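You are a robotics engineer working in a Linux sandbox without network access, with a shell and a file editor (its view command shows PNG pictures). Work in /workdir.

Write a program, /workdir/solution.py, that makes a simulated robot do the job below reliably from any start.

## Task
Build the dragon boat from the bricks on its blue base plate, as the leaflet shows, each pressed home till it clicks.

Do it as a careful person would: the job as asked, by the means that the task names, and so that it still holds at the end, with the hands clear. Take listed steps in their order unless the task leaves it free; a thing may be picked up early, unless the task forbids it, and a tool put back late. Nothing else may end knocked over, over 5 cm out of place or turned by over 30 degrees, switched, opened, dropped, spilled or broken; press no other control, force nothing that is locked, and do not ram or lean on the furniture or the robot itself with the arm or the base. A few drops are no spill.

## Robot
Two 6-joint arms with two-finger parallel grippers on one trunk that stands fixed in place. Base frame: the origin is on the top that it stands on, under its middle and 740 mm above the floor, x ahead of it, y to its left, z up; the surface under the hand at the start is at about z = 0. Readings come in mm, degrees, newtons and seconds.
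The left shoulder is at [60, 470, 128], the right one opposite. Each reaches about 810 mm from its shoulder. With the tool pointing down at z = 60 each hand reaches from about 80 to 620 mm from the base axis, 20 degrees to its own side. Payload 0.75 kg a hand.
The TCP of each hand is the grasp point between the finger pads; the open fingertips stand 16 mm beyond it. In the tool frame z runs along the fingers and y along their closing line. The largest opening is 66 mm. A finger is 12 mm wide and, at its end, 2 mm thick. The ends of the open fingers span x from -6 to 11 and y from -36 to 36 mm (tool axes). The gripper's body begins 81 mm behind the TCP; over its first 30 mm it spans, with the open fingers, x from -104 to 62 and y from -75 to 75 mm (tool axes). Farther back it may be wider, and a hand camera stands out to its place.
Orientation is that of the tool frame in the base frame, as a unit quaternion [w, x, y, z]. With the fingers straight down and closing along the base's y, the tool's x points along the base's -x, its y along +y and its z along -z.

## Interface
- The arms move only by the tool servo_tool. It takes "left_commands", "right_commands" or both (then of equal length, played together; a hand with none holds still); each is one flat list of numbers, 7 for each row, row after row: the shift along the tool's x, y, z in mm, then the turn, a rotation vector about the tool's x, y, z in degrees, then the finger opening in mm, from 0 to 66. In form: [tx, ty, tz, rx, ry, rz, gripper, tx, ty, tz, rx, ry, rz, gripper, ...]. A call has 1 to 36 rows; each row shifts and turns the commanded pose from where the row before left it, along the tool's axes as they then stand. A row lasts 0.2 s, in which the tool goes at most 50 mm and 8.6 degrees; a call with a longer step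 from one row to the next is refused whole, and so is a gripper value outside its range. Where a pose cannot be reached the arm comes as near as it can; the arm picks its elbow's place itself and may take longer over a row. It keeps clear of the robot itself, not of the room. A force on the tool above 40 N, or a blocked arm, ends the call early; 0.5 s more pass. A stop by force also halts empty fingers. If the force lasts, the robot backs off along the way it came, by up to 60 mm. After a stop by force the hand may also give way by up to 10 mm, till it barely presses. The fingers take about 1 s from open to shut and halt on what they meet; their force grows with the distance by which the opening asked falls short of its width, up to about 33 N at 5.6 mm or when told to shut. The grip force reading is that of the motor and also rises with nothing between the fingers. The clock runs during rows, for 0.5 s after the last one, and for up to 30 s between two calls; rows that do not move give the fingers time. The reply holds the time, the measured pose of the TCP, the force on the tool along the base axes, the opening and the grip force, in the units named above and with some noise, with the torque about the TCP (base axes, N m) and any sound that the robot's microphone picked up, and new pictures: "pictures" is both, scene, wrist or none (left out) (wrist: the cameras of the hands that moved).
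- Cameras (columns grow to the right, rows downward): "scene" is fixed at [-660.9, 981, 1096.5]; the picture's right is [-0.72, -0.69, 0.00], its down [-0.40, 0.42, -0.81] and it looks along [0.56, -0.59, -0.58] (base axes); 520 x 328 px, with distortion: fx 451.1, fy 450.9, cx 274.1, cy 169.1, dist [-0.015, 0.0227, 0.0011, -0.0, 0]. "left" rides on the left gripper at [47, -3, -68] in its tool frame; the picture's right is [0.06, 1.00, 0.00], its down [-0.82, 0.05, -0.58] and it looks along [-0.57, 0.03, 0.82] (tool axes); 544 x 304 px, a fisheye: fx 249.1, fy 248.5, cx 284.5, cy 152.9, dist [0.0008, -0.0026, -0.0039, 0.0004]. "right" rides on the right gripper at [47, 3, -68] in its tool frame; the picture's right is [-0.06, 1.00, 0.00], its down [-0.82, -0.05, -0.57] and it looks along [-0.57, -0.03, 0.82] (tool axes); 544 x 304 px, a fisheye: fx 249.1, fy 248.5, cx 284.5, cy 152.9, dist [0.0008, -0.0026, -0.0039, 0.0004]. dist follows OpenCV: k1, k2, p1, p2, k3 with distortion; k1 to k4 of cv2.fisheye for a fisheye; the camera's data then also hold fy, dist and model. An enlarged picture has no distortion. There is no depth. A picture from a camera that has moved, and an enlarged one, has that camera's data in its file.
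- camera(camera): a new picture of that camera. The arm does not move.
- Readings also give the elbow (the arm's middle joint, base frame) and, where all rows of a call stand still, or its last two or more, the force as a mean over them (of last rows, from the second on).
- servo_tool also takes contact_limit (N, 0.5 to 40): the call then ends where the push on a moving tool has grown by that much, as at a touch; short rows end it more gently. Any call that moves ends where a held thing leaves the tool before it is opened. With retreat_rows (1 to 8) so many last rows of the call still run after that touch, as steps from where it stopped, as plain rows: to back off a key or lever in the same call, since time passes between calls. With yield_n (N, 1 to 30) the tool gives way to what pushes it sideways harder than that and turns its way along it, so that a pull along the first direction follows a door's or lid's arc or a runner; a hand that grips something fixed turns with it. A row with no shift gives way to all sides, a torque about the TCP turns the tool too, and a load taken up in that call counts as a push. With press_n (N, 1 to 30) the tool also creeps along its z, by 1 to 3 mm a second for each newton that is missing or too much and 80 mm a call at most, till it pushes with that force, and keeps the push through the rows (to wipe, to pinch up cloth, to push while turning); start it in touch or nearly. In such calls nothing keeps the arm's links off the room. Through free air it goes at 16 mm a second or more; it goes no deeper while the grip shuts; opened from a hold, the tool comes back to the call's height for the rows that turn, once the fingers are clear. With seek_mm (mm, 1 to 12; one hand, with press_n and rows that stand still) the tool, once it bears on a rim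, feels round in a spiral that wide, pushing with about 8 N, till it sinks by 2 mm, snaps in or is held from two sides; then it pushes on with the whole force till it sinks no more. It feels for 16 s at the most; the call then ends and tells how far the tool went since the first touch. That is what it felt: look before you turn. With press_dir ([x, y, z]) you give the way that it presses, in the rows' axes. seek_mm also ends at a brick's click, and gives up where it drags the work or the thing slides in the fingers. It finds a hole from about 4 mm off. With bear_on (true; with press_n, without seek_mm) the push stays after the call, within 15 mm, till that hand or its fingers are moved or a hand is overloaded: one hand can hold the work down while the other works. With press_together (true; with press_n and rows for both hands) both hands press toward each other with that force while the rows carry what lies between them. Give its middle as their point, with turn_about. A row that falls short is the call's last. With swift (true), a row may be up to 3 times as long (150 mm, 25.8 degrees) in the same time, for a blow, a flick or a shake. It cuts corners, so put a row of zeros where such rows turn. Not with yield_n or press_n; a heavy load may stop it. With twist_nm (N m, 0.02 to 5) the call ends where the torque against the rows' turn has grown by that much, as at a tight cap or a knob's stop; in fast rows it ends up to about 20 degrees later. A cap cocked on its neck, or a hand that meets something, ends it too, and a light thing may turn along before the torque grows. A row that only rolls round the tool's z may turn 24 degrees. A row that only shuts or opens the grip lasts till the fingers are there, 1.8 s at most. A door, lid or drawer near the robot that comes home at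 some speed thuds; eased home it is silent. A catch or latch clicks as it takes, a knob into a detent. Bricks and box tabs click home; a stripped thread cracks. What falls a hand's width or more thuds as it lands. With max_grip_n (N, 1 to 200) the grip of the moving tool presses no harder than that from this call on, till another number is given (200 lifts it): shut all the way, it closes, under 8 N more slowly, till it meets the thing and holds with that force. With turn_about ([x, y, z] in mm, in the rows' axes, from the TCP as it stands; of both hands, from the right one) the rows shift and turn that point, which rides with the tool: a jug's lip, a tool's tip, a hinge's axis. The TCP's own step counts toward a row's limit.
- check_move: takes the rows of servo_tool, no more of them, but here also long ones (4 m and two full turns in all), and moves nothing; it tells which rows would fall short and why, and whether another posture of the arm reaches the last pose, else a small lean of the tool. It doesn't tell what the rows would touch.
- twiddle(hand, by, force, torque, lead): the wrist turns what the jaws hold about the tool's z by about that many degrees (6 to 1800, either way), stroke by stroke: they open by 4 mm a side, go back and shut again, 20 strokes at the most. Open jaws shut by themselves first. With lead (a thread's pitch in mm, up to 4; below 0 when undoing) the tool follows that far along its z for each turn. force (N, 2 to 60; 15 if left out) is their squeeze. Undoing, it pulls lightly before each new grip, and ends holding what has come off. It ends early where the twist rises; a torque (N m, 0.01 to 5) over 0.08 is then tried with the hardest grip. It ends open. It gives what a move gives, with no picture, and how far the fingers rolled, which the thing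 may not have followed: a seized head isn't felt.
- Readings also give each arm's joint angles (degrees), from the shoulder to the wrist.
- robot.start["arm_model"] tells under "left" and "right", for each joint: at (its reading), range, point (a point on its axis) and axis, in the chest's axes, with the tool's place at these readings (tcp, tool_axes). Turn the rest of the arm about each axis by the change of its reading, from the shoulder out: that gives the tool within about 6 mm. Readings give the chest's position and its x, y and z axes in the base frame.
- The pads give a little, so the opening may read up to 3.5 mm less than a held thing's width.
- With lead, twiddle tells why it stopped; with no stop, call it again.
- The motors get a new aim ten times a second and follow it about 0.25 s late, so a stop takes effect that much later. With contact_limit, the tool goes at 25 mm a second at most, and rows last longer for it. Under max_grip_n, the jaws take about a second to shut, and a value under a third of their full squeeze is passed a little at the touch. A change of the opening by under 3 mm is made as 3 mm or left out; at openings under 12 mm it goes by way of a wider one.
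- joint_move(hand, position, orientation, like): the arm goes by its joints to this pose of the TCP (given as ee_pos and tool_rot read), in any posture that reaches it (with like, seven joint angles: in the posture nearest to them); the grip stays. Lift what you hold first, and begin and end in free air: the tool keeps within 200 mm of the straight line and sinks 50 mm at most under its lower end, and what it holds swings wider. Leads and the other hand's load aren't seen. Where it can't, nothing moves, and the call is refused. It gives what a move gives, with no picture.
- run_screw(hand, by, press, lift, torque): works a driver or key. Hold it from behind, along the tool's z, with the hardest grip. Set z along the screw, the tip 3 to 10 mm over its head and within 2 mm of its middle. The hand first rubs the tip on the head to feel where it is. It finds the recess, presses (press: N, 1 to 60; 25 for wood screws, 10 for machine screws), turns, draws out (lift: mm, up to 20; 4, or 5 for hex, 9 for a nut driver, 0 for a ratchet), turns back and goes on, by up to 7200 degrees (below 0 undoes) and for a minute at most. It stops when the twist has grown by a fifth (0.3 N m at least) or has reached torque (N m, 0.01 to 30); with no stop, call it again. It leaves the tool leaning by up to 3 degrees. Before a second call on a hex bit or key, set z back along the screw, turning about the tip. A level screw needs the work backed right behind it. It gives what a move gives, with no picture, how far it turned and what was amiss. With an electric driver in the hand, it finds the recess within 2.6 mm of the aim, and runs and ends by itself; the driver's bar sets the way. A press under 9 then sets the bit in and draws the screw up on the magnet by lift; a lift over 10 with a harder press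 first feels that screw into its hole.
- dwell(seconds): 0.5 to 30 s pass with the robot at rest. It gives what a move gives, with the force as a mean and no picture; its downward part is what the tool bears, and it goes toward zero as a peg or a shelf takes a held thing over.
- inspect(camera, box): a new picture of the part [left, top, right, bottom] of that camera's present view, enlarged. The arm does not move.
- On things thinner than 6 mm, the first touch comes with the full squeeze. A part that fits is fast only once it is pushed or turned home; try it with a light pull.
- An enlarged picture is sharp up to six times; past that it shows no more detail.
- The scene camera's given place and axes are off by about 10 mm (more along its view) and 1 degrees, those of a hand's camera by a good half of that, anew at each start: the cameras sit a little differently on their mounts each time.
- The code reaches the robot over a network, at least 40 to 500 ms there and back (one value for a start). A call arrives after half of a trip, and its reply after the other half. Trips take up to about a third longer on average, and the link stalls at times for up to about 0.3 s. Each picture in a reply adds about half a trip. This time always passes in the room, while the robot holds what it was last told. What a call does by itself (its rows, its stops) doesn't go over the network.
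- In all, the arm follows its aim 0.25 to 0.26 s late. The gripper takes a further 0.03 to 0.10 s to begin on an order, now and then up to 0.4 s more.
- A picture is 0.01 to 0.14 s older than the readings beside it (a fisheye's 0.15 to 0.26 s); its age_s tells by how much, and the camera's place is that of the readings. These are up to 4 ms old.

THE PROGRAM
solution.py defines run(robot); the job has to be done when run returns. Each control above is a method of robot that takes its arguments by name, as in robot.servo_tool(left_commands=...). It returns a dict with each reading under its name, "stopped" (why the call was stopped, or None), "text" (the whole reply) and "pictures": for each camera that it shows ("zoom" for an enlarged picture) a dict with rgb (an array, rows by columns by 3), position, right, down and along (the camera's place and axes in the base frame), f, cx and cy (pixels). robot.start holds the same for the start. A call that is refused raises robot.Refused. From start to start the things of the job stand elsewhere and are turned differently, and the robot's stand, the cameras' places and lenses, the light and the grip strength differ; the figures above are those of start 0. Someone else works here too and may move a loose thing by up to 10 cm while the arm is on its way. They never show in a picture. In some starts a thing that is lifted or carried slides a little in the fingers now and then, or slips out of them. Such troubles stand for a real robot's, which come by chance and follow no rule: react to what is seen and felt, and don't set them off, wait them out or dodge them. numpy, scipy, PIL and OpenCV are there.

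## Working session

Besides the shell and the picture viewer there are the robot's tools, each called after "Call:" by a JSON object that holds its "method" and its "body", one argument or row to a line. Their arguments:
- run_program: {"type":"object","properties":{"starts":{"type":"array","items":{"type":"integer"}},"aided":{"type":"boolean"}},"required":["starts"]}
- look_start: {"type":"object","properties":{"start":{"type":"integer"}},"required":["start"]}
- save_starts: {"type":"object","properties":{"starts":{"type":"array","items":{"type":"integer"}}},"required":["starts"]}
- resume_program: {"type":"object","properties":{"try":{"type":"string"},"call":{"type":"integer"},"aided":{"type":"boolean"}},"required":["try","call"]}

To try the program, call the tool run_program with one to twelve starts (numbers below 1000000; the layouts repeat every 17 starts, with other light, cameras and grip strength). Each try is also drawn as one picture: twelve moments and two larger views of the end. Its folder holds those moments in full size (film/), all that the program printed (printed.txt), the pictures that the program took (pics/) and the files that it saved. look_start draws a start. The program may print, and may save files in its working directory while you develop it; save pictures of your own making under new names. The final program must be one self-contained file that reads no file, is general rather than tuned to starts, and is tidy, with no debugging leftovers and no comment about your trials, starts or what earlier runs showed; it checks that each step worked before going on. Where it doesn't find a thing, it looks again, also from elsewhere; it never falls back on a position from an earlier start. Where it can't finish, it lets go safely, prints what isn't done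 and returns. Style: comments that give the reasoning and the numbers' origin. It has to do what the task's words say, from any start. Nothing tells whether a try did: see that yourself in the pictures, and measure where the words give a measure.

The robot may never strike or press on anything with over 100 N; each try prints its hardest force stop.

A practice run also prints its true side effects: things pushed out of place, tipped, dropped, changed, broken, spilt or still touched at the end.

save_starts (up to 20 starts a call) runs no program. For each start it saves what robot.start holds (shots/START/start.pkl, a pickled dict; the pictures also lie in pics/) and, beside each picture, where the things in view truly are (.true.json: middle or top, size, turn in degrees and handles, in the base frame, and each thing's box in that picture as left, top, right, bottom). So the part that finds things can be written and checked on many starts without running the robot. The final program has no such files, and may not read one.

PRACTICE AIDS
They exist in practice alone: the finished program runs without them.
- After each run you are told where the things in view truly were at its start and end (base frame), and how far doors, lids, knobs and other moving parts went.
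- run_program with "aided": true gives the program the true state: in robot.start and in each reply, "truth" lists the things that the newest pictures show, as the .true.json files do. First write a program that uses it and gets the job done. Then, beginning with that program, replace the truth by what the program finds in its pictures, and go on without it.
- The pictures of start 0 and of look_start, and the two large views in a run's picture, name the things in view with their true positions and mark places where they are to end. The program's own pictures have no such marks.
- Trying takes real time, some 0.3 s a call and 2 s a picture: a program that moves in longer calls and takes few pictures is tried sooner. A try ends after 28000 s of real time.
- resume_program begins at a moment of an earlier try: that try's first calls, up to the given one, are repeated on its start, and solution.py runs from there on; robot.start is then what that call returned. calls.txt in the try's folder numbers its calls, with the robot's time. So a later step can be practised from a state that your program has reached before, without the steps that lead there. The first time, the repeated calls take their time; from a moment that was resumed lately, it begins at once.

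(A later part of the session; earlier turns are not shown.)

```bash
cd /workdir && cat dev/src/40_arm.py
```

```text
# ---------------------------------------------------------------- the arms
# Link lengths are those of robot.start['arm_model']. The joints are, from the shoulder out:
# azimuth, shoulder, elbow, forearm roll, wrist pitch and tool roll.
UPPER_ARM, FOREARM, HAND = np.array([60.0, 0, 300]), 300.0, 199.6
DOWN = turn(y=180)      # fingers down, closing along y; the camera then looks toward +x
TIP = np.array([3.5, 0, 16])    # middle of the fingertips in the tool frame
# Friction lets a joint rest this far to either side of its aim.
SLACK = np.array([0.2, 0.6, 0.35, 0.13, 0.1, 0.2])
# N m for each degree between aim and reading, from the force readings during a push.
STIFFNESS = np.array([4.0, 4.5, 3.9, 1.5, 1.4, 1.0])
TOUCH = 3.0     # N; enough to drop a brick onto its studs, and little enough to slide it there
# Parts of the camera's view to enlarge: far and wide, and close with the fingertips.
WIDE, CLOSE = [145, 0, 425, 10], [165, 0, 405, 190]


def finger_corners(opening, side, back):
    """Corners of a finger's cross-section `back` mm behind its tip, from its outline in pictures."""
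    return np.array([[x, side * (opening / 2 + y), TIP[2] - back]
                     for x in (8.1 + 0.25 * back, -1.2 - 0.345 * back)
                     for y in (0.095 * back, 3.0 + 0.32 * back)])


def hand_points(opening):
    """Points on the hand's outside in the tool frame, from pictures that one hand took of the other."""
    points = [[x, side * (opening / 2 + y), TIP[2] - back] for side in (1, -1) for back in range(0, 64, 4)
              for x in np.linspace(-1.2 - 0.45 * back, 8.1 + 0.35 * back, 3) for y in (0.1 * back, 2.5 + 0.44 * back)]
    # The undersides of the fingers' rail, of the hand's camera and of the housing opposite it.
    for x, y, z in (((-30, 25), 78, -72), ((25, 62), 15, -73), ((-115, -40), 33, -97)):
        points += [[a, b, z] for a in np.linspace(*x, 5) for b in np.linspace(-y, y, y // 6 + 1)]
    return np.array(points)


def finger_outline(opening):
    """The edges that outline the two black fingers as their own camera sees them."""
    shape, to_camera = Shape(), unit(np.array([1.0, 0, -1]))
    for side in (1, -1):
        tip, root = finger_corners(opening, side, 0), finger_corners(opening, side, 40)
        for a, b, outside in ((tip[1], root[1], (1, 0, 1)), (tip[2], root[2], (0, -side, 0)),
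                              (tip[0], tip[2], (0, -side, 0))):
            shape.add_points(np.linspace(a, b, 14)[1:-1], unit(b - a), to_camera, to_camera, outside)
    return shape


class Mishap(Exception):
    """Something did not go as planned; the step is begun again."""


class Arm:
    """One arm with its gripper and camera. All poses are true ones: the readings corrected
    by `offsets` (errors of the joints' zeros), with the camera at `mount` in the tool frame."""

    def __init__(self, robot, side):
        self.robot, self.side, self.sign = robot, side, 1 if side == 'left' else -1
        self.shoulder = np.array([60.0, 470.0 * self.sign, 128.0])
        self.offsets = np.zeros(6)
        self.note(robot.start)
        self.aim, self.grip, self.load = self.joints.copy(), 66.0, None
        self.given_mount = inverse(self.forward(self.joints)) @ camera_pose(robot.start['pictures'][side])
        self.mount = self.finger_mount = self.given_mount

    def forward(self, joints):
        upper = turn(z=joints[0]) @ turn(y=joints[1])
        return (shift(*self.shoulder) @ upper @ shift(*UPPER_ARM) @ turn(y=joints[2]) @ shift(z=FOREARM)
                @ turn(z=joints[3]) @ turn(y=joints[4]) @ turn(z=joints[5]) @ shift(z=HAND))

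    def backward(self, T):
        """Joint angles for a pose, elbow up; the arm is straight where that is out of reach."""
        wrist = T[:3, 3] - HAND * T[:3, 2] - self.shoulder
        far, upper, crook = norm(wrist), norm(UPPER_ARM), np.arctan2(UPPER_ARM[0], UPPER_ARM[2])
        rise = np.arccos(np.clip((upper ** 2 + far ** 2 - FOREARM ** 2) / (2 * upper * far), -1, 1))
        bend = np.arccos(np.clip((far ** 2 - upper ** 2 - FOREARM ** 2) / (2 * upper * FOREARM), -1, 1))
        arm = np.degrees([np.arctan2(wrist[1], wrist[0]), np.arctan2(norm(wrist[:2]), wrist[2]) - rise - crook,
                          bend + crook])
        M = inverse(turn(z=arm[0]) @ turn(y=arm[1] + arm[2])) @ T
        return np.r_[arm, np.degrees([np.arctan2(M[1, 2], M[0, 2]), np.arccos(M[2, 2]),
                                      np.arctan2(M[2, 1], -M[2, 0])])]

    def reaches(self, T):
        """Whether the pose keeps some degrees clear of a straight elbow and of the joints' ends."""
        joints = self.backward(T) - self.offsets
        return bool(np.all((joints > [-170, -98, 22, -100, 12, -165]) & (joints < [170, 67, 160, 100, 122, 165])))

    @property
    def tool(self):
        return self.forward(self.joints + self.offsets)

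    def note(self, reply):
        w, x, y, z = reply[self.side + '_tool_rot']
        self.joints = self.backward(pose(Rotation.from_quat([x, y, z, w]).as_matrix(), reply[self.side + '_ee_pos']))
        self.opening, self.reply = reply[self.side + '_gripper_width'], reply

    def send(self, aims, **options):
        """Plays the joint aims, one a row. Returns False if the call was cut short."""
        for first in range(0, len(aims), 36):
            rows, before = [], self.forward(self.aim)
            for self.aim in aims[first:first + 36]:
                after = self.forward(self.aim)
                rows += [*six(inverse(before) @ after), self.grip]
                before = after
            self.note(self.robot.servo_tool(**{self.side + '_commands': [float(v) for v in rows]}, **options))
            if self.reply['stopped']:
                self.aim = self.joints.copy()
                return False
        return True

    def line(self, start, goal, speed=150):
        """Poses along the straight way, one for each row, eased in and out; speed in mm/s."""
        change = self.backward(goal) - self.backward(start)
        spin = change[0] - change[5]    # the way round that keeps the tool roll within its range
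        tilt = six(turn(z=-spin) @ pose(goal[:3, :3] @ start[:3, :3].T))[3:]
        way = goal[:3, 3] - start[:3, 3]
        # The middle rows are 1.3 times the mean, and must stay under the 8.6 degrees a row may turn.
        count = int(1.3 * max(norm(way) / (0.2 * speed), (abs(spin) + norm(tilt)) / 6.5)) + 1
        even = np.arange(1, count + 1) / count
        return [shift(*start[:3, 3] + s * way) @ turn(z=s * spin) @ turn(*s * tilt) @ pose(start[:3, :3])
                for s in even - 0.3 * np.sin(2 * np.pi * even) / (2 * np.pi)]

    def lead(self, goal, speed):
        """Aims that lead each joint toward the goal by its slack, and the aims at which it would stay there."""
        path = np.array([self.backward(T) for T in self.line(self.tool, goal, speed)]) - self.offsets
        before, way, aims = self.joints, np.zeros(6), []
        moves = np.abs(path - before).max(0) > 0.03
        for joints, last in zip(path, [before, *path]):
            way = np.where(moves & (np.abs(joints - last) > 0.003), np.sign(joints - last), way)
            aims.append(np.where(moves, joints, before) + way * SLACK)
        return aims, np.where(moves, path[-1], before)

    def play(self, aims):
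        if not self.send(aims):
            raise Mishap(self.reply['stopped'])

    def stroke(self, goal, speed):
        """One straight move through free air."""
        before = self.joints
        aims, rest = self.lead(goal, speed)
        # The still rows let the arm catch up, and come to rest before a picture, which is 0.26 s old at worst.
        self.play(aims + [aims[-1]] * 3 + [rest] * 3)
        # A joint that ends a little off its place was aimed otherwise than reckoned: believe half of that.
        self.aim = rest + 0.5 * np.clip(self.joints - rest, -0.6, 0.6) * (rest != before)

    def move(self, goal, speed=150, within=None):
        """Goes straight to the pose; with `within` (mm) it goes on correcting until it is that near."""
        for _ in range(8 if within else 1):
            self.stroke(goal, speed)
            # A degree counts as a millimetre: it moves the end of a long brick nearly that much.
            if within and norm(six(inverse(self.tool) @ goal) * [1, 1, 0.6, 1, 1, 1]) < within:
                break

    def gearing(self):
        """How the load shifts (mm) and turns (degrees) along the base's axes with a degree of each joint."""
        point, undo = (self.tool @ self.load.T)[:3, 3], inverse(self.tool)
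        steps = [self.forward(self.joints + self.offsets + step) @ undo for step in 0.01 * np.eye(6)]
        return np.array([np.r_[apply(step, point) - point, six(step)[3:]] for step in steps]).T / 0.01

    def bend(self, force):
        """How far each joint's aim must be past its place for the load to bear straight down with that force.

        Merely aiming lower would also shove sideways, by a third of the force, as the joints give unequally.
        """
        return -force * np.degrees(self.gearing()[2]) / 1000 / STIFFNESS

    def touch_down(self, goal):
        """Sets the load down at a pose and leaves it bearing lightly."""
        aims, _ = self.lead(goal @ inverse(self.load.T), 15)
        self.play(aims + [aims[-1] + self.bend(TOUCH)] * 4)

    def rub(self, way, yaw):
        """Slides a load that bears lightly by a level shift and turn. Only the wrist moves: it has the
        least friction, and the push stays as it is."""
        change = np.r_[0, 0, 0, np.linalg.solve(self.gearing()[[0, 1, 5], 3:], [way[0], way[1], yaw])]
        start = np.r_[self.aim[:3], self.joints[3:]] + np.sign(change) * SLACK
        self.play([*np.linspace(start, start + change, 5), *[start + change] * 2])

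    def push(self, goal, force):
        """Presses the load straight down to a pose with about that force (N). Returns what was heard."""
        deep = self.backward(goal @ inverse(self.load.T)) - self.offsets + self.bend(force)
        deep[1] += SLACK[1]     # going down is nearly all the shoulder's work
        self.send([*np.linspace(self.aim, deep, 6)[1:], *[deep] * 3])
        return {sound for sound in ('click', 'pop') if sound in self.reply['text']}

    def ease(self):
        """Takes the push off without moving."""
        self.send([*np.linspace(self.aim, self.joints, 4)[1:], self.joints])

        self.grip = opening
        self.send([self.aim] * 5)

    def back_off(self, height=35):
        """Rises from a press, however deep that has left the aim; in free air aim and reading agree again."""
        start = self.forward(self.aim)
        self.send([self.backward(T) for T in self.line(start, shift(z=height) @ start, 50)])
        self.aim = self.joints.copy()

    def outward(self, point):
        """The heading from the shoulder to a point."""
        return np.degrees(np.arctan2(point[1] - self.shoulder[1], point[0] - self.shoulder[0]))

    def viewpoints(self, target, distance, yaw, tilt):
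        """Tool poses that put a point in the middle of the wide view, which lies 30 degrees off the
        lens's axis: the pose asked for, then others that lean out or in for want of reach."""
        hand = turn(z=yaw) @ DOWN @ turn(*tilt)
        hand = shift(*-apply(hand @ self.mount @ turn(x=30), [0, 0, distance])) @ hand
        for angle in (0, -10, 10, -20, 20, -30, -40):
            yield flat(*target, self.outward(target)) @ turn(y=angle) @ hand

    def look(self, box, past_fingers=True):
        picture = Picture(self.robot.inspect(camera=self.side, box=box)['pictures']['zoom'])
        self.joints = self.backward(picture.eye @ inverse(self.given_mount))
        picture.eye = self.tool @ self.mount
        for side in (1, -1) if past_fingers else ():
            corners = np.vstack([finger_corners(self.opening, side, back) for back in (0, 60)])
            picture.cover(apply(inverse(self.mount), corners))
        if self.load:
            if box is CLOSE:
                self.track_load(picture)
            picture.cover(apply(inverse(self.mount) @ self.load.T, self.load.kind.extremes))
        return picture

    def track_load(self, picture):
        """Finds how the load sits in the fingers now. It can slide and turn in the pads' plane only."""
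        kind, before = self.load.kind, self.load.T
        axes = np.abs(before[:3, :3].T)
        spread = np.r_[axes @ [4, 0.4, 4], axes @ [0.6, 6, 5 if kind.form == 'round' else 0.6]]
        fits = []
        for slides in ([(0, 0, 0)] + [(3 * x, 3 * z, 0) for x, z, _ in SIDEWAYS] + [(0, 0, 5), (0, 0, -5)],
                       itertools.product(range(-12, 13, 4), range(-8, 13, 4), range(-30, 31, 10))):
            for x, z, pitch in slides:
                start = shift(*TIP + [x, 0, z]) @ turn(y=pitch) @ shift(*-TIP) @ before
                T, quality = fit(picture, kind, inverse(self.mount) @ start, spread, (1.8, 1.2, 0.8, 0.5))
                # Where two fit alike, it has not moved.
                fits.append((quality - 0.03 * min(norm(six(inverse(before) @ self.mount @ T)) / 3, 1), self.mount @ T))
            quality, T = max(fits, key=lambda entry: entry[0])
            if quality > 0.62:
                self.load.T = T
                return quality
        raise Mishap(f'the {kind.name} does not show in the fingers')
```

```bash
cd /workdir && cat dev/src/30_vision.py dev/src/35_recognise.py dev/src/50_calibrate.py
```

```text
# ---------------------------------------------------------------- pictures

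def camera_pose(shot):
    u, _, vt = np.linalg.svd(np.stack([shot['right'], shot['down'], shot['along']], 1))
    return pose(u @ vt, shot['position'])


class Picture:
    """An enlarged (pinhole) picture. `eye` is the camera's pose in the base frame."""

    def __init__(self, shot):
        self.rgb, self.f = shot['rgb'], shot['f']
        self.centre = np.array([shot['cx'], shot['cy']])
        self.eye = camera_pose(shot)
        # Channel 3 is the brightness. Edges are weighed against these levels, so that they are as
        # strong in the hand's shadow as in full light; the added floor keeps dark grain down.
        rgb = cv2.GaussianBlur(self.rgb.astype(np.float32), (0, 0), 0.6)
        self.levels = np.dstack([rgb + 40, rgb.sum(2) + 60])
        self.free = np.zeros(self.rgb.shape[:2], np.uint8)
        self.free[3:-3, 3:-3] = 1

    def project(self, points):
        """Pixels of points given in the camera's frame."""
        return points[..., :2] / np.maximum(points[..., 2:], 1e-3) * self.f + self.centre

    def pixels(self, points):
        """Pixels of points given in the base frame."""
        return self.project(apply(inverse(self.eye), points))

    def on_level(self, pixels, height):
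        """Where the pixels' rays meet a level plane; very flat rays are cut short."""
        rays = unit(np.c_[(np.asarray(pixels) - self.centre) / self.f, np.ones(len(pixels))] @ self.eye[:3, :3].T)
        return self.eye[:3, 3] + rays * (height - self.eye[2, 3]) / np.minimum(rays[:, 2:], -0.5)

    def cover(self, points):
        """Marks what a convex thing (points in the camera's frame) covers as not free."""
        hull = cv2.convexHull(np.clip(self.project(points), -9000, 9000).astype(np.int32))
        cv2.fillConvexPoly(self.free, hull, 0)
        cv2.polylines(self.free, [hull], True, 0, 7)

    def shows(self, points):
        return (self.sample(self.free, self.project(points), cv2.INTER_NEAREST) > 0) & (points[..., 2] > 10)

    @staticmethod
    def sample(image, pixels, how=cv2.INTER_LINEAR):
        shape, pixels = pixels.shape[:-1], pixels.reshape(-1, 2).astype(np.float32)
        count, width = len(pixels), 1024     # cv2.remap limits each side of its maps
        pixels = np.vstack([pixels, np.zeros((width - count % width, 2), np.float32)]).reshape(-1, width, 2)
        values = cv2.remap(image, pixels, None, how, borderMode=cv2.BORDER_REPLICATE).reshape(-1, *image.shape[2:])
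        return values[:count].reshape(*shape, *image.shape[2:])


def visible_edges(picture, shape, T):
    """Indices of the edge points that show when the shape is at T in the camera's frame."""
    eye = inverse(T)[:3, 3]
    index = np.flatnonzero(picture.shows(apply(T, shape.points)))
    rays = unit(eye - shape.points[index])
    a, b = shape.face_a[index], shape.face_b[index]
    facing_a, facing_b = (a * rays).sum(1), (b * rays).sum(1)
    rim = shape.bright[index].any(1)
    blunt = ((a * b).sum(1) > 0.95) & (np.minimum(facing_a, facing_b) > 0)
    index = index[np.where(rim, facing_a > 0.3, (np.maximum(facing_a, facing_b) > 0.1) & ~blunt)]
    return index[~shape.hides(shape.points[index], eye)]


def find_edges(picture, shape, T, index, reach):
    """Looks across each edge point, `reach` mm either way, for the edge in the picture.

    Returns the points in the camera's frame, the edges' normals in the picture, how far
    along them the edge was found (pixels) and how strong it is (0 to 1).
    """
    points = apply(T, shape.points[index])
    pixels = picture.project(points)

    def pixel_step(directions):
        return picture.project(points + 0.1 * directions[index] @ T[:3, :3].T) - pixels

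    along = unit(pixel_step(shape.along))
    across = along[:, ::-1] * [1, -1]
    side = np.sign((pixel_step(shape.bright) * across).sum(1)) * shape.bright[index].any(1)
    span = max(1.5, reach * picture.f / np.median(points[:, 2]))
    steps = np.arange(-int(2 * span) - 3, int(2 * span) + 4) / 2
    line = pixels[:, None] + steps[:, None] * across[:, None]
    profile = sum(picture.sample(picture.levels, line + k * along[:, None]) for k in (-1, 0, 1)) / 3
    slope = (profile[:, 4:] - profile[:, :-4]) / 2 / profile.mean(1, keepdims=True)
    steps = steps[2:-2]
    strength = np.where(side[:, None] != 0, slope[..., 3] * side[:, None], norm(slope[..., :3]) / 1.7)
    left, middle, right = strength[:, :-2], strength[:, 1:-1], strength[:, 2:]
    # Of several edges in reach, a strong and near one wins.
    merit = np.where((middle >= left) & (middle > right) & (middle > 0), middle, 0)
    merit = merit / (merit + 0.03) * np.exp(-0.7 * (steps[1:-1] / span) ** 2)
    rows, best = np.arange(len(index)), merit.argmax(1)
    l, m, r = left[rows, best], middle[rows, best], right[rows, best]
    offset = steps[1:-1][best] + np.clip(0.25 * (r - l) / (2 * m - l - r + 1e-9), -0.25, 0.25)
    return points, across, offset, np.where(merit[rows, best] > 0, m ** 2 / (m ** 2 + 0.012 ** 2), 0)


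def fit(picture, shape, T, spread, reaches=(2.5, 1.5, 1.0, 0.7, 0.5), prior=None):
    """Moves the shape from T (camera's frame) until its edges lie on those of the picture.

    `spread` says how far it may be from `prior` (T if none), in mm and degrees along its
    own axes. Returns the pose and the share of its visible edge points that found an edge.
    """
    prior = T if prior is None else prior
    stiffness = np.diag(1 / np.asarray(spread, float) ** 2)
    index = visible_edges(picture, shape, T)
    for number, reach in enumerate(reaches):
        if number == 2:
            index = visible_edges(picture, shape, T)
        if len(index) < 12:
            return T, 0.0
        points, across, offset, strength = find_edges(picture, shape, T, index, reach)
        # Rows: how far (mm, across the line of sight) each edge moves with the six-vector.
        pull = np.c_[across, -(across * points[:, :2]).sum(1) / points[:, 2]] @ T[:3, :3]
        rows = np.c_[pull, np.radians(np.cross(shape.points[index], pull))]
        gap = offset * points[:, 2] / picture.f
        step, off_prior = np.zeros(6), six(inverse(prior) @ T)
        for width in (reach, reach / 2, reach / 3, reach / 3):
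            # Neighbouring points err together, so each counts as good to 0.3 mm only.
            weight = strength / (1 + ((gap - rows @ step) / width) ** 2) ** 2 / 0.3 ** 2
            step = np.linalg.solve(rows.T @ (rows * weight[:, None]) + stiffness,
                                   rows.T @ (weight * gap) - stiffness @ off_prior)
        T = T @ nudge(step)
    near = np.abs(gap - rows @ step) < np.maximum(0.3, 0.7 * points[:, 2] / picture.f)
    return T, float(np.mean(strength * near))




# ---------------------------------------------------------------- recognising parts
MAT = 9.0       # height of the mat's top


def stud_marks(picture, height):
    """Points of a level plane where the picture shows a stud's rim: light between a darker hole and wall."""
    scale, size = 2.0, len(picture.rgb) - 1     # pixels a mm in the view from straight above
    border = picture.on_level([(u, v) for u in (0, size / 2, size) for v in (0, size / 2, size)], height)[:, :2]
    low, high = border.min(0), border.max(0)
    plane = np.array([[1 / scale, 0, low[0]], [0, 1 / scale, low[1]], [0, 0, height], [0, 0, 1]])
    lens = np.array([[picture.f, 0, picture.centre[0]], [0, picture.f, picture.centre[1]], [0, 0, 1]])
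    above = cv2.warpPerspective(np.log(picture.levels[..., 3]), lens @ inverse(picture.eye)[:3] @ plane,
                                tuple(int(v) for v in (high - low) * scale), borderMode=cv2.BORDER_REPLICATE,
                                flags=cv2.INTER_LINEAR | cv2.WARP_INVERSE_MAP)
    slopes = [cv2.Sobel(above, cv2.CV_32F, *order) * scale / 8 for order in ((1, 0), (0, 1))]
    steepness = np.hypot(*slopes) + 0.05
    y, x = np.mgrid[-12:13, -12:13] / scale
    radius = np.hypot(x, y) + 1e-9
    inner, outer = (np.exp(-0.5 * ((radius - r) / 0.4) ** 2) for r in (HOLE_R, STUD_R))
    ring = (inner / inner.sum() - outer / outer.sum()) / 2
    score = sum(cv2.filter2D(slope / steepness, -1, ring * along / radius) for slope, along in zip(slopes, (x, y)))
    v, u = np.nonzero((score == cv2.dilate(score, np.ones((27, 27)))) & (score > 0.35))
    marks = np.c_[low + np.c_[u, v] / scale, np.full(len(u), height)]
    return marks[picture.shows(apply(inverse(picture.eye), marks))]


# Ranges of hue (degrees), saturation and value. They overlap, for the light varies; shape decides.
COLOURS = {'red': ((-25, 13), (0.45, 1), (0.15, 2)), 'orange': ((13, 37), (0.4, 1), (0.5, 2)),
           'brown': ((12, 37), (0.3, 1), (0.1, 0.7)), 'yellow': ((33, 65), (0.38, 1), (0.4, 2)),
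           'beige': ((20, 100), (0.08, 0.5), (0.45, 2)), 'white': ((-60, 300), (0, 0.22), (0.5, 2)),
           'green': ((95, 170), (0.3, 1), (0.08, 2)), 'blue': ((195, 250), (0.4, 1), (0.1, 2)),
           'grey': ((-60, 300), (0, 0.22), (0.15, 2))}


def has_colour(rgb, name):
    """Which of the RGB values may be of that colour; the lamps' warm cast is taken out first."""
    hsv = cv2.cvtColor((rgb / [275, 255, 235]).astype(np.float32).reshape(1, -1, 3), cv2.COLOR_RGB2HSV)[0]
    hsv[:, 0] = (hsv[:, 0] + 60) % 360 - 60
    low, high = np.array(COLOURS[name]).T
    return np.all((hsv >= low) & (hsv <= high), axis=1).reshape(rgb.shape[:-1])


def stud_grids(marks):
    """Groups marks that stand on one grid. Yields each group as {(column, row): index}."""
    left = set(range(len(marks)))
    gaps = norm(marks[:, None] - marks)
    for a, b in sorted(np.argwhere(np.abs(gaps - PITCH) < 3), key=lambda pair: abs(gaps[tuple(pair)] - PITCH)):
        if a not in left or b not in left:
            continue
        step = (marks[b] - marks[a])[:2]
        grid, todo = {(0, 0): a}, [(0, 0)]
        left.remove(a)
        while todo:
            i, j = todo.pop()
            for di, dj in ((1, 0), (-1, 0), (0, 1), (0, -1)):
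                misses = norm(marks[:, :2] - marks[grid[i, j], :2] - di * step - dj * step[::-1] * [-1, 1])
                best = misses.argmin()
                if misses[best] < 4.5 and best in left and (i + di, j + dj) not in grid:
                    grid[i + di, j + dj] = best
                    left.remove(best)
                    todo.append((i + di, j + dj))
        yield grid


def matches(kind, grid):
    """The ways to lay a kind's studs on a grid of marks, as (studs, indices of their marks)."""
    cells = np.round((kind.studs[:, :2] - kind.studs[0, :2]) / PITCH).astype(int)
    ways = []
    for quarter in range(4 // len(kind.turns)):
        turned = np.round(cells @ turn(z=90 * quarter)[:2, :2].T).astype(int)
        for offset in {tuple(np.array(mark) - cell) for mark in grid for cell in turned}:
            ways.append([(n, grid[key]) for n, key in enumerate(map(tuple, turned + offset)) if key in grid])
    most = max(map(len, ways))
    if most < max(2, 0.6 * len(cells), 0.34 * len(grid)):
        return []
    return [(kind.studs[[n for n, _ in way]], [index for _, index in way]) for way in ways if len(way) == most]


def pose_from_studs(picture, studs, pixels, floor):
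    """The pose (base frame) of a part at about the height `floor` whose studs show at those pixels."""
    seen = picture.on_level(pixels, floor + studs[0, 2])
    a, b = ((p - p.mean(0)) @ [1, 1j, 0] for p in (studs, seen))
    level = shift(*seen.mean(0)) @ turn(z=np.angle((b * a.conj()).sum(), deg=True))
    studs, middle = studs - studs.mean(0), studs.mean(0)

    def misses(v):      # a mark is good to 0.6 pixels; the part may stand 10 mm and 10 degrees off the level
        return np.r_[(picture.pixels(apply(level @ nudge(v), studs)) - pixels).ravel() / 0.6, v / 10]

    return level @ nudge(least_squares(misses, np.zeros(6)).x) @ shift(*-middle)


def fit_in_place(picture, shape, T, spread, **options):
    """`fit` for a pose in the base frame."""
    T, quality = fit(picture, shape, inverse(picture.eye) @ T, spread, **options)
    return picture.eye @ T, quality


def in_view(picture, kind, T):
    """The share of a part's outline that the picture takes in."""
    return picture.shows(apply(inverse(picture.eye) @ T, kind.points[~kind.bright.any(1)])).mean()


def rim_colours(picture, marks):
    """The colours round each mark's rim."""
    angle = np.linspace(0, 2 * np.pi, 12, endpoint=False)
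    rim = np.c_[np.cos(angle), np.sin(angle), 0 * angle] * (HOLE_R + STUD_R) / 2
    return picture.sample(picture.rgb, picture.pixels(marks[:, None] + rim))


def recognise(picture, kinds, floor=MAT, known=np.zeros((0, 3))):
    """The upright parts of those kinds that the picture shows whole, as (kind, pose, quality).

    They are sought at about the height `floor`; the studs at the points `known` are passed over.
    """
    height = floor + np.mean([kind.studs[0, 2] for kind in kinds])
    marks = stud_marks(picture, height)
    marks = marks[np.all(norm(marks[:, None] - picture.on_level(picture.pixels(known), height)) > 2.5, axis=1)]
    found = []
    for grid in stud_grids(marks):
        rgb = np.median(rim_colours(picture, marks[list(grid.values())]), (0, 1))
        tried = []
        for kind in kinds:
            for studs, indices in matches(kind, grid) if has_colour(rgb, kind.colour) else []:
                T = pose_from_studs(picture, studs, picture.pixels(marks[indices]), floor)
                T, quality = fit_in_place(picture, kind, T, (10, 10, 10, 10, 10, 10))
                # Studs left over speak against a kind: the end of a long brick fits a short one quite well.
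                tried.append((quality - 0.3 * (1 - len(studs) / len(grid)), kind, T, quality))
        if tried:
            _, kind, T, quality = max(tried, key=lambda entry: entry[0])
            if quality > 0.5 and in_view(picture, kind, T) > (0.8 if kind is BASE else 0.93):
                found.append((kind, T, quality))
    return found


# ---------------------------------------------------------------- calibration

def find_fingers(arm):
    """Sets the camera's mount from where the open fingers show. Returns whether they were found."""
    picture, outline = arm.look(CLOSE, past_fingers=False), finger_outline(arm.opening)
    given = inverse(arm.given_mount)
    # The mount may be a centimetre off, and twice that along the view: first seek the shift
    # with which it is darkest just inside the outline.
    guesses = np.mgrid[-17:18:1.2, -17:18:1.2, -30:31:2.5].reshape(3, -1).T
    light = np.log(picture.rgb.max(2) + np.float32(10))
    outside, inside = (picture.sample(light, picture.project(
        apply(given, outline.points + way * outline.bright) + guesses[:, None])) for way in (0.9, -0.9))
    guess = guesses[np.minimum(outside - inside, 0.6).mean(1).argmax()]
    T, quality = fit(picture, outline, shift(*guess) @ given, (3, 3, 3, 0.3, 0.3, 0.3), (1.5, 1, 0.7, 0.5))
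    if quality > 0.7:
        arm.mount = arm.finger_mount = inverse(T)
    return quality > 0.7


def solve_arms(arms, series):
    """Finds the joints' zero errors and the cameras' tilts that make all sightings of the plate agree.

    Each series lists (arm, joint readings, plate in the camera's frame) while the plate lay still.
    Returns the plate's pose in the last series and the worst disagreement in mm.
    """
    guesses = [arm.forward(joints + arm.offsets) @ arm.mount @ seen for arm, joints, seen in (s[0] for s in series)]

    def unpack(v):
        parts = dict(zip(arms, v[:24].reshape(2, 12)))
        mounts = {arm: shift(*TIP) @ nudge(p[6:]) @ shift(*-TIP) @ arm.finger_mount for arm, p in parts.items()}
        return parts, mounts, [T @ nudge(w) for T, w in zip(guesses, v[24:].reshape(-1, 6))]

    def misses(v):
        parts, mounts, plates = unpack(v)
        # A sighting is good to 0.4 mm and 0.15 degrees. The plate lies as level as that, unless it
        # hangs over the mat's edge: so a large tilt stops counting.
        gaps = [six(inverse(plate) @ arm.forward(joints + parts[arm][:6]) @ mounts[arm] @ seen)
                for plate, sightings in zip(plates, series) for arm, joints, seen in sightings]
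        tilts = np.degrees([T[2, :2] for T in plates]).ravel() / 0.15
        return np.r_[(gaps / np.repeat([0.4, 0.15], 3)).ravel(), tilts / np.sqrt(1 + (tilts / 3) ** 2),
                     [(T[2, 3] - MAT) / 0.5 for T in plates], v[:24] / np.tile(np.repeat([3, 3, 0.5, 0.7], 3), 2)]

    start = np.r_[arms[0].offsets, np.zeros(6), arms[1].offsets, np.zeros(6 + 6 * len(series))]
    result = least_squares(misses, start)
    parts, mounts, plates = unpack(result.x)
    for arm in arms:
        arm.offsets, arm.mount = parts[arm][:6], mounts[arm]
    return plates[-1], 0.4 * np.abs(result.fun[:6 * sum(map(len, series))]).max()
```

```bash
cd /workdir && cat dev/src/60_scene.py dev/src/70_plan.py
```

```text
# ---------------------------------------------------------------- the scene
MAT_HALF = np.array([160.0, 380.0])     # half the mat's depth and width, from pictures


def inside(T, half, points):
    """How far (mm) points lie inside the rectangle of that half size about T; negative outside."""
    return (half - np.abs(apply(inverse(T), points)[..., :2])).min(-1)


def like(T, kind, other):
    """Of the poses in which a part looks as it does at T, the one turned most like `other`."""
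    return max((T @ turn(z=a) for a in kind.turns), key=lambda X: X[:3, 0] @ other[:3, 0])


def find_mat(pictures):
    """The pose of the mat-sized rectangle that takes in most grey and least else."""
    cell, found = 4, []
    grid = np.mgrid[0:700:cell, -600:600:cell, MAT:MAT + 1].reshape(3, 700 // cell, -1).transpose(1, 2, 0)
    greys = [has_colour(picture.rgb, 'grey').astype(np.float32) * 2 - 1 for picture in pictures]
    for yaw in np.arange(-4, 4.1, 0.5):     # the robot stands nearly square to the table
        votes, looks = 0, 1e-3
        for picture, grey in zip(pictures, greys):
            points = apply(inverse(picture.eye) @ turn(z=yaw), grid)
            shown = picture.shows(points)
            votes, looks = votes + shown * picture.sample(grey, picture.project(points)), looks + shown
        size = tuple(int(2 * half / cell) + 1 for half in MAT_HALF[::-1])
        share = cv2.blur(votes / looks, size, borderType=cv2.BORDER_CONSTANT)
        found.append((share.max(), turn(z=yaw) @ shift(*grid.reshape(-1, 3)[share.argmax()])))
    return max(found, key=lambda entry: entry[0])[1]


class Scene:
    """What is where, as last seen. `built` and `todo` list kinds with their poses on the plate."""

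    def __init__(self):
        self.plate = self.mat = None
        self.loose, self.built, self.todo = [], [], leaflet_slots()
        self.boat, self.bricks = Shape().add(BASE, np.eye(4)), Shape()

    def add_built(self):
        self.built.append(self.todo.pop(0))
        self.boat.add(*self.built[-1])
        self.bricks.add(*self.built[-1])

    def of_kind(self, kind):
        return [part for part in self.loose if part.kind is kind]

    def wanted(self, kind):
        return sum(other is kind for other, _ in self.todo)

    def obstacles(self, skip=None):
        """Boxes round all that a hand must keep off, as (poses of their middles, half sizes)."""
        boxes = [(np.eye(4), [50, 50, 1000])]      # the robot's mast
        parts = [(part.kind, part.T) for part in self.loose if part is not skip]
        if self.mat is not None:
            # The leaflet's board stands 12 mm behind the mat and leans back by 30 degrees.
            boxes.append((self.mat @ shift(MAT_HALF[0] + 12, 0, 0) @ turn(y=30) @ shift(x=50), [50, 320, 330]))
        if self.plate is not None and skip is not self.boat:
            parts += [(BASE, self.plate)] + [(kind, self.plate @ slot) for kind, slot in self.built]
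        for kind, T in parts:
            half_height = (kind.height + STUD_H) / 2
            boxes.append((T @ shift(z=half_height), [*kind.half, half_height]))
        return np.array([T for T, _ in boxes]), np.array([half for _, half in boxes], float)

    def room(self, poses, points, skip=None):
        """For each pose, how near (mm) the points riding on it come to any obstacle; negative inside one."""
        boxes, halves = self.obstacles(skip)
        rooms = []
        for T in poses:
            gaps = np.abs((apply(T, points) - boxes[:, None, :3, 3]) @ boxes[:, :3, :3]) - halves[:, None]
            rooms.append((norm(np.maximum(gaps, 0)) + np.minimum(gaps.max(2), 0)).min())
        return np.array(rooms)

    def note_bricks(self, picture, floor=MAT):
        """Brings the loose bricks up to date from a picture."""
        kinds = [kind for kind in KINDS if self.wanted(kind)]
        found = recognise(picture, kinds, floor, apply(self.plate, self.boat.studs))
        for new in (Part(kind, T) for kind, T, quality in sorted(found, key=lambda entry: entry[2])):
            if self.built and self.bricks.holds(apply(inverse(self.plate), new.middle)):
                continue
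            # Two bricks' middles are never nearer than the 16 mm that the slimmest is wide.
            self.loose = [part for part in self.loose if norm(part.middle - new.middle) > 14] + [new]
            # One more than the leaflet needs means that the one seen longest ago has been moved.
            for part in self.of_kind(new.kind)[:-self.wanted(new.kind)]:
                self.loose.remove(part)

    def blue_match(self, picture, plate, pixels, blue):
        """How well the pixels that are blue agree with the plate lying at that pose (0 to 1)."""
        points = apply(inverse(plate), picture.on_level(pixels, plate[2, 3] + PLATE_H))
        bare = inside(np.eye(4), BASE.half, points) > 0
        bare[bare] = ~self.bricks.hides(points[bare], apply(inverse(plate), picture.eye[:3, 3]))
        return (bare & blue).sum() / max((bare | blue).sum(), 1)

    def grid_guess(self, picture):
        """A level pose near the plate's last one that lines up with the blue studs now in view."""
        marks = stud_marks(picture, self.plate[2, 3] + BASE.studs[0, 2])
        marks = marks[has_colour(np.median(rim_colours(picture, marks), 1), 'blue')] if len(marks) else marks
        level = flat(*self.plate[:3, 3], heading(self.plate))
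        spots = apply(inverse(level), marks) @ [1, 1j, 0]
        steps = (spots[:, None] - spots).ravel()
        # Fourth powers make the steps to all four neighbours point the same way.
        twist = np.angle((steps[np.abs(np.abs(steps) - PITCH) < 2] ** 4).sum(), deg=True) / 4
        level = level @ turn(z=twist)
        phases = np.exp(2j * np.pi * (apply(inverse(level), marks)[:, :2] / PITCH - 0.5)).sum(0)
        return level @ shift(*np.angle(phases) / (2 * np.pi) * PITCH)

    def plate_guesses(self, picture):
        if not self.built:
            for _, T, _ in recognise(picture, [BASE]):
                yield like(T, BASE, turn(z=-90) if self.plate is None else self.plate)
        if self.plate is not None:
            yield self.plate
            yield self.grid_guess(picture)

    def note_boat(self, picture):
        """Brings the plate's pose up to date from a picture. Returns whether the picture shows it."""
        pixels = np.argwhere(picture.free[::8, ::8])[:, ::-1] * 8
        blue = has_colour(picture.rgb[pixels[:, 1], pixels[:, 0]], 'blue')
        for T in self.plate_guesses(picture) if blue.sum() > 60 else ():
            # The studs fit just as well a whole pitch off; the blue outline tells which place is right.
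            for _ in range(12):
                T, quality = fit_in_place(picture, self.boat, T, (5, 5, 5, 3, 3, 3))
                tries = [T] + [T @ shift(*PITCH * np.array(way)) for way in SIDEWAYS]
                match = [self.blue_match(picture, X, pixels, blue) for X in tries]
                if max(match) < match[0] + 0.01:
                    break
                T = tries[np.argmax(match)]
            if quality > 0.6 and match[0] > 0.7:
                self.plate = T
                return True
        return False


# ---------------------------------------------------------------- planning
ABOVE = 30      # height from which a brick is lined up: its underside clears a neighbour's studs (23.4)


def grip_at(point, yaw=0, tilt=0):
    """The tool's pose in a part's frame: the fingertips at that point, leaning about their closing line."""
    return flat(*point, yaw) @ DOWN @ turn(y=tilt) @ shift(*-TIP)


def grip_point(kind):
    """Where the fingertips hold a brick: over the middle of what will bear it, and above the studs beside
    its place. Only the thin oars have to be taken lower."""
    return np.array([-PITCH / 2 if kind.columns == 3 else 0, 0, 2.5 if kind is BROWN else 7])


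def width_in(kind, grip):
    """A part's size along the closing line."""
    return np.ptp(kind.extremes @ grip[:3, 1])


def fit_to_press(kind, grip):
    """Whether a brick so held can be pressed home: upright, across its rows and near the right point."""
    off = np.abs(apply(grip, TIP) - grip_point(kind))
    return lean(grip) > 172 and abs(grip[1, 1]) > 0.97 and off[0] < 6 and off[2] < (2 if kind is BROWN else 5)


def can_work(arm, G):
    """Whether the arm reaches a tool pose and the way in to it."""
    return arm.reaches(G) and arm.reaches(G @ shift(z=-45))


def can_press(arm, kind, grip, place):
    return fit_to_press(kind, grip) and can_work(arm, place @ grip)


def opening_for(scene, G, width, part=None):
    """The widest opening, 3 to 8 mm a side, that leaves the hand clear of other things, and the room left."""
    for opening in np.minimum(width + np.array([16, 12, 9, 6]), 66):
        room = scene.room([G, G @ shift(z=-15)], hand_points(opening), part).min()
        if room > 2.5:
            break
    return opening, room


class Hold:
    """A way for an arm to take a part. `T` is the part's pose, turned as the grip has it."""

    def __init__(self, arm, part, T, grip):
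        self.arm, self.part, self.T, self.grip = arm, part, T, grip


def holds(arms, part, tilts=(0,), yaws=(0, 180)):
    """Yields the ways to take an upright brick that are within reach."""
    for angle, yaw, tilt in itertools.product(part.kind.turns, yaws, tilts):
        T, grip = part.T @ turn(z=angle), grip_at(grip_point(part.kind) * [yaw % 180 == 0, 1, 1], yaw, tilt)
        if width_in(part.kind, grip) < 56:
            yield from (Hold(arm, part, T, grip) for arm in arms if can_work(arm, T @ grip))


def choose_hold(scene, arms, parts, place=None):
    """The best way to take one of the parts toward that place; None if none is in reach.

    A leaning hand reaches farther, and a crosswise one may fit where the other does not; such a hold
    only serves to put the brick somewhere handier.
    """
    def cost(hold):
        arm, kind, G = hold.arm, hold.part.kind, hold.T @ hold.grip
        # In rising order of weight: little wrist roll and lean, the brick and its place near the arm, room
        # for the fingers, no need to pass it on, and a brick that fell on the plate before any other.
        total = (abs(arm.backward(G)[5]) / 50 + (180 - lean(hold.grip)) / 5 + norm(G[:3, 3] - arm.shoulder) / 100
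                 + 10 * max(0, 2.5 - opening_for(scene, G, width_in(kind, hold.grip), hold.part)[1]))
        if place is not None:
            total += norm(place[:3, 3] - arm.shoulder) / 10 + 50 * (not can_press(arm, kind, hold.grip, place))
        return total - 300 * (inside(scene.plate, BASE.half, hold.part.middle) > 0)

    options = [hold for part in parts for hold in holds(arms, part, (0, 15, -15, 30, -30), (0, 90, 180, 270))]
    return min(options, key=cost, default=None)


def lies_well(scene, plate):
    """Whether the plate lies level with the mat under the boat's whole keel and 28 mm round it, so that
    no press can tip it."""
    keel = apply(plate, [[x, 0, 0] for x in (-6 * PITCH, 6 * PITCH)])
    return lean(plate) < 2.5 and inside(scene.mat, MAT_HALF, keel).min() > 28


def in_the_way(scene, plate):
    """The loose bricks that are within 6 mm of the plate's outline, were it to lie there."""
    return [part for part in scene.loose
            if inside(plate, BASE.half, apply(part.T, part.kind.points[::3])).max() > -6]


def choose_berth(scene):
    """A new pose for the plate: near the old one, square between the arms, with few bricks to be cleared."""
    options = []
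    for x, y, yaw in itertools.product(range(180, 330, 5), range(-120, 121, 10), range(-115, -64, 5)):
        T = flat(x, y, MAT, yaw)
        if lies_well(scene, shift(x=-8) @ T):
            options.append((norm(T[:2, 3] - scene.plate[:2, 3]) + 2 * abs(y) + 1.5 * abs(yaw + 90), T))
    options.sort(key=lambda option: option[0])
    return min(options[:600], key=lambda option: option[0] + 60 * len(in_the_way(scene, option[1])))[1]


def free_spots(scene, arm, near, berth):
    """Yields poses on the mat in which the arm can put down its load, those nearest to a point first."""
    kind, grip = arm.load.kind, inverse(arm.load.T)
    x, y = np.mgrid[-MAT_HALF[0]:MAT_HALF[0]:10, -MAT_HALF[1]:MAT_HALF[1]:10]
    points = apply(scene.mat, np.c_[x.ravel(), y.ravel(), 0 * x.ravel()])
    points = points[scene.room([shift(*point) for point in points], [[0, 0, 3]]) > kind.half.min() + 6]
    outline = kind.points[~kind.bright.any(1)][::2]
    hand = hand_points(width_in(kind, grip) + 8)
    for point, yaw in itertools.product(points[np.argsort(norm(points - near))], range(0, 360, 30)):
        T = flat(*point, yaw)
        if (inside(scene.mat, MAT_HALF, apply(T, outline / 2)).min() > 8 and can_work(arm, T @ grip)
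                and inside(berth, BASE.half, apply(T, outline)).max() < -12
                and scene.room([T], outline)[0] > 6 and scene.room([T @ grip], hand)[0] > 4):
            yield T


def choose_spot(scene, arms, arm, berth):
    """Where to put down the arm's load: if possible where an arm can take it straight to its place,
    even if it ends 8 mm farther from that arm than meant. The plate lies, or is to lie, at `berth`."""
    kind = arm.load.kind
    place = berth @ next(slot for other, slot in scene.todo if other is kind)
    spots = list(itertools.islice(free_spots(scene, arm, (2 * place[:3, 3] + arm.tool[:3, 3]) / 3, berth), 1500))
    for T in spots:
        for hold in holds(arms, Part(kind, T)):
            G = hold.T @ hold.grip
            if (can_press(hold.arm, kind, hold.grip, place) and opening_for(scene, G, 2 * PITCH)[1] > 2.5
                    and can_work(hold.arm, shift(*8 * unit(G[:3, 3] - hold.arm.shoulder)) @ G)):
                return T
    return spots[0] if spots else None
```

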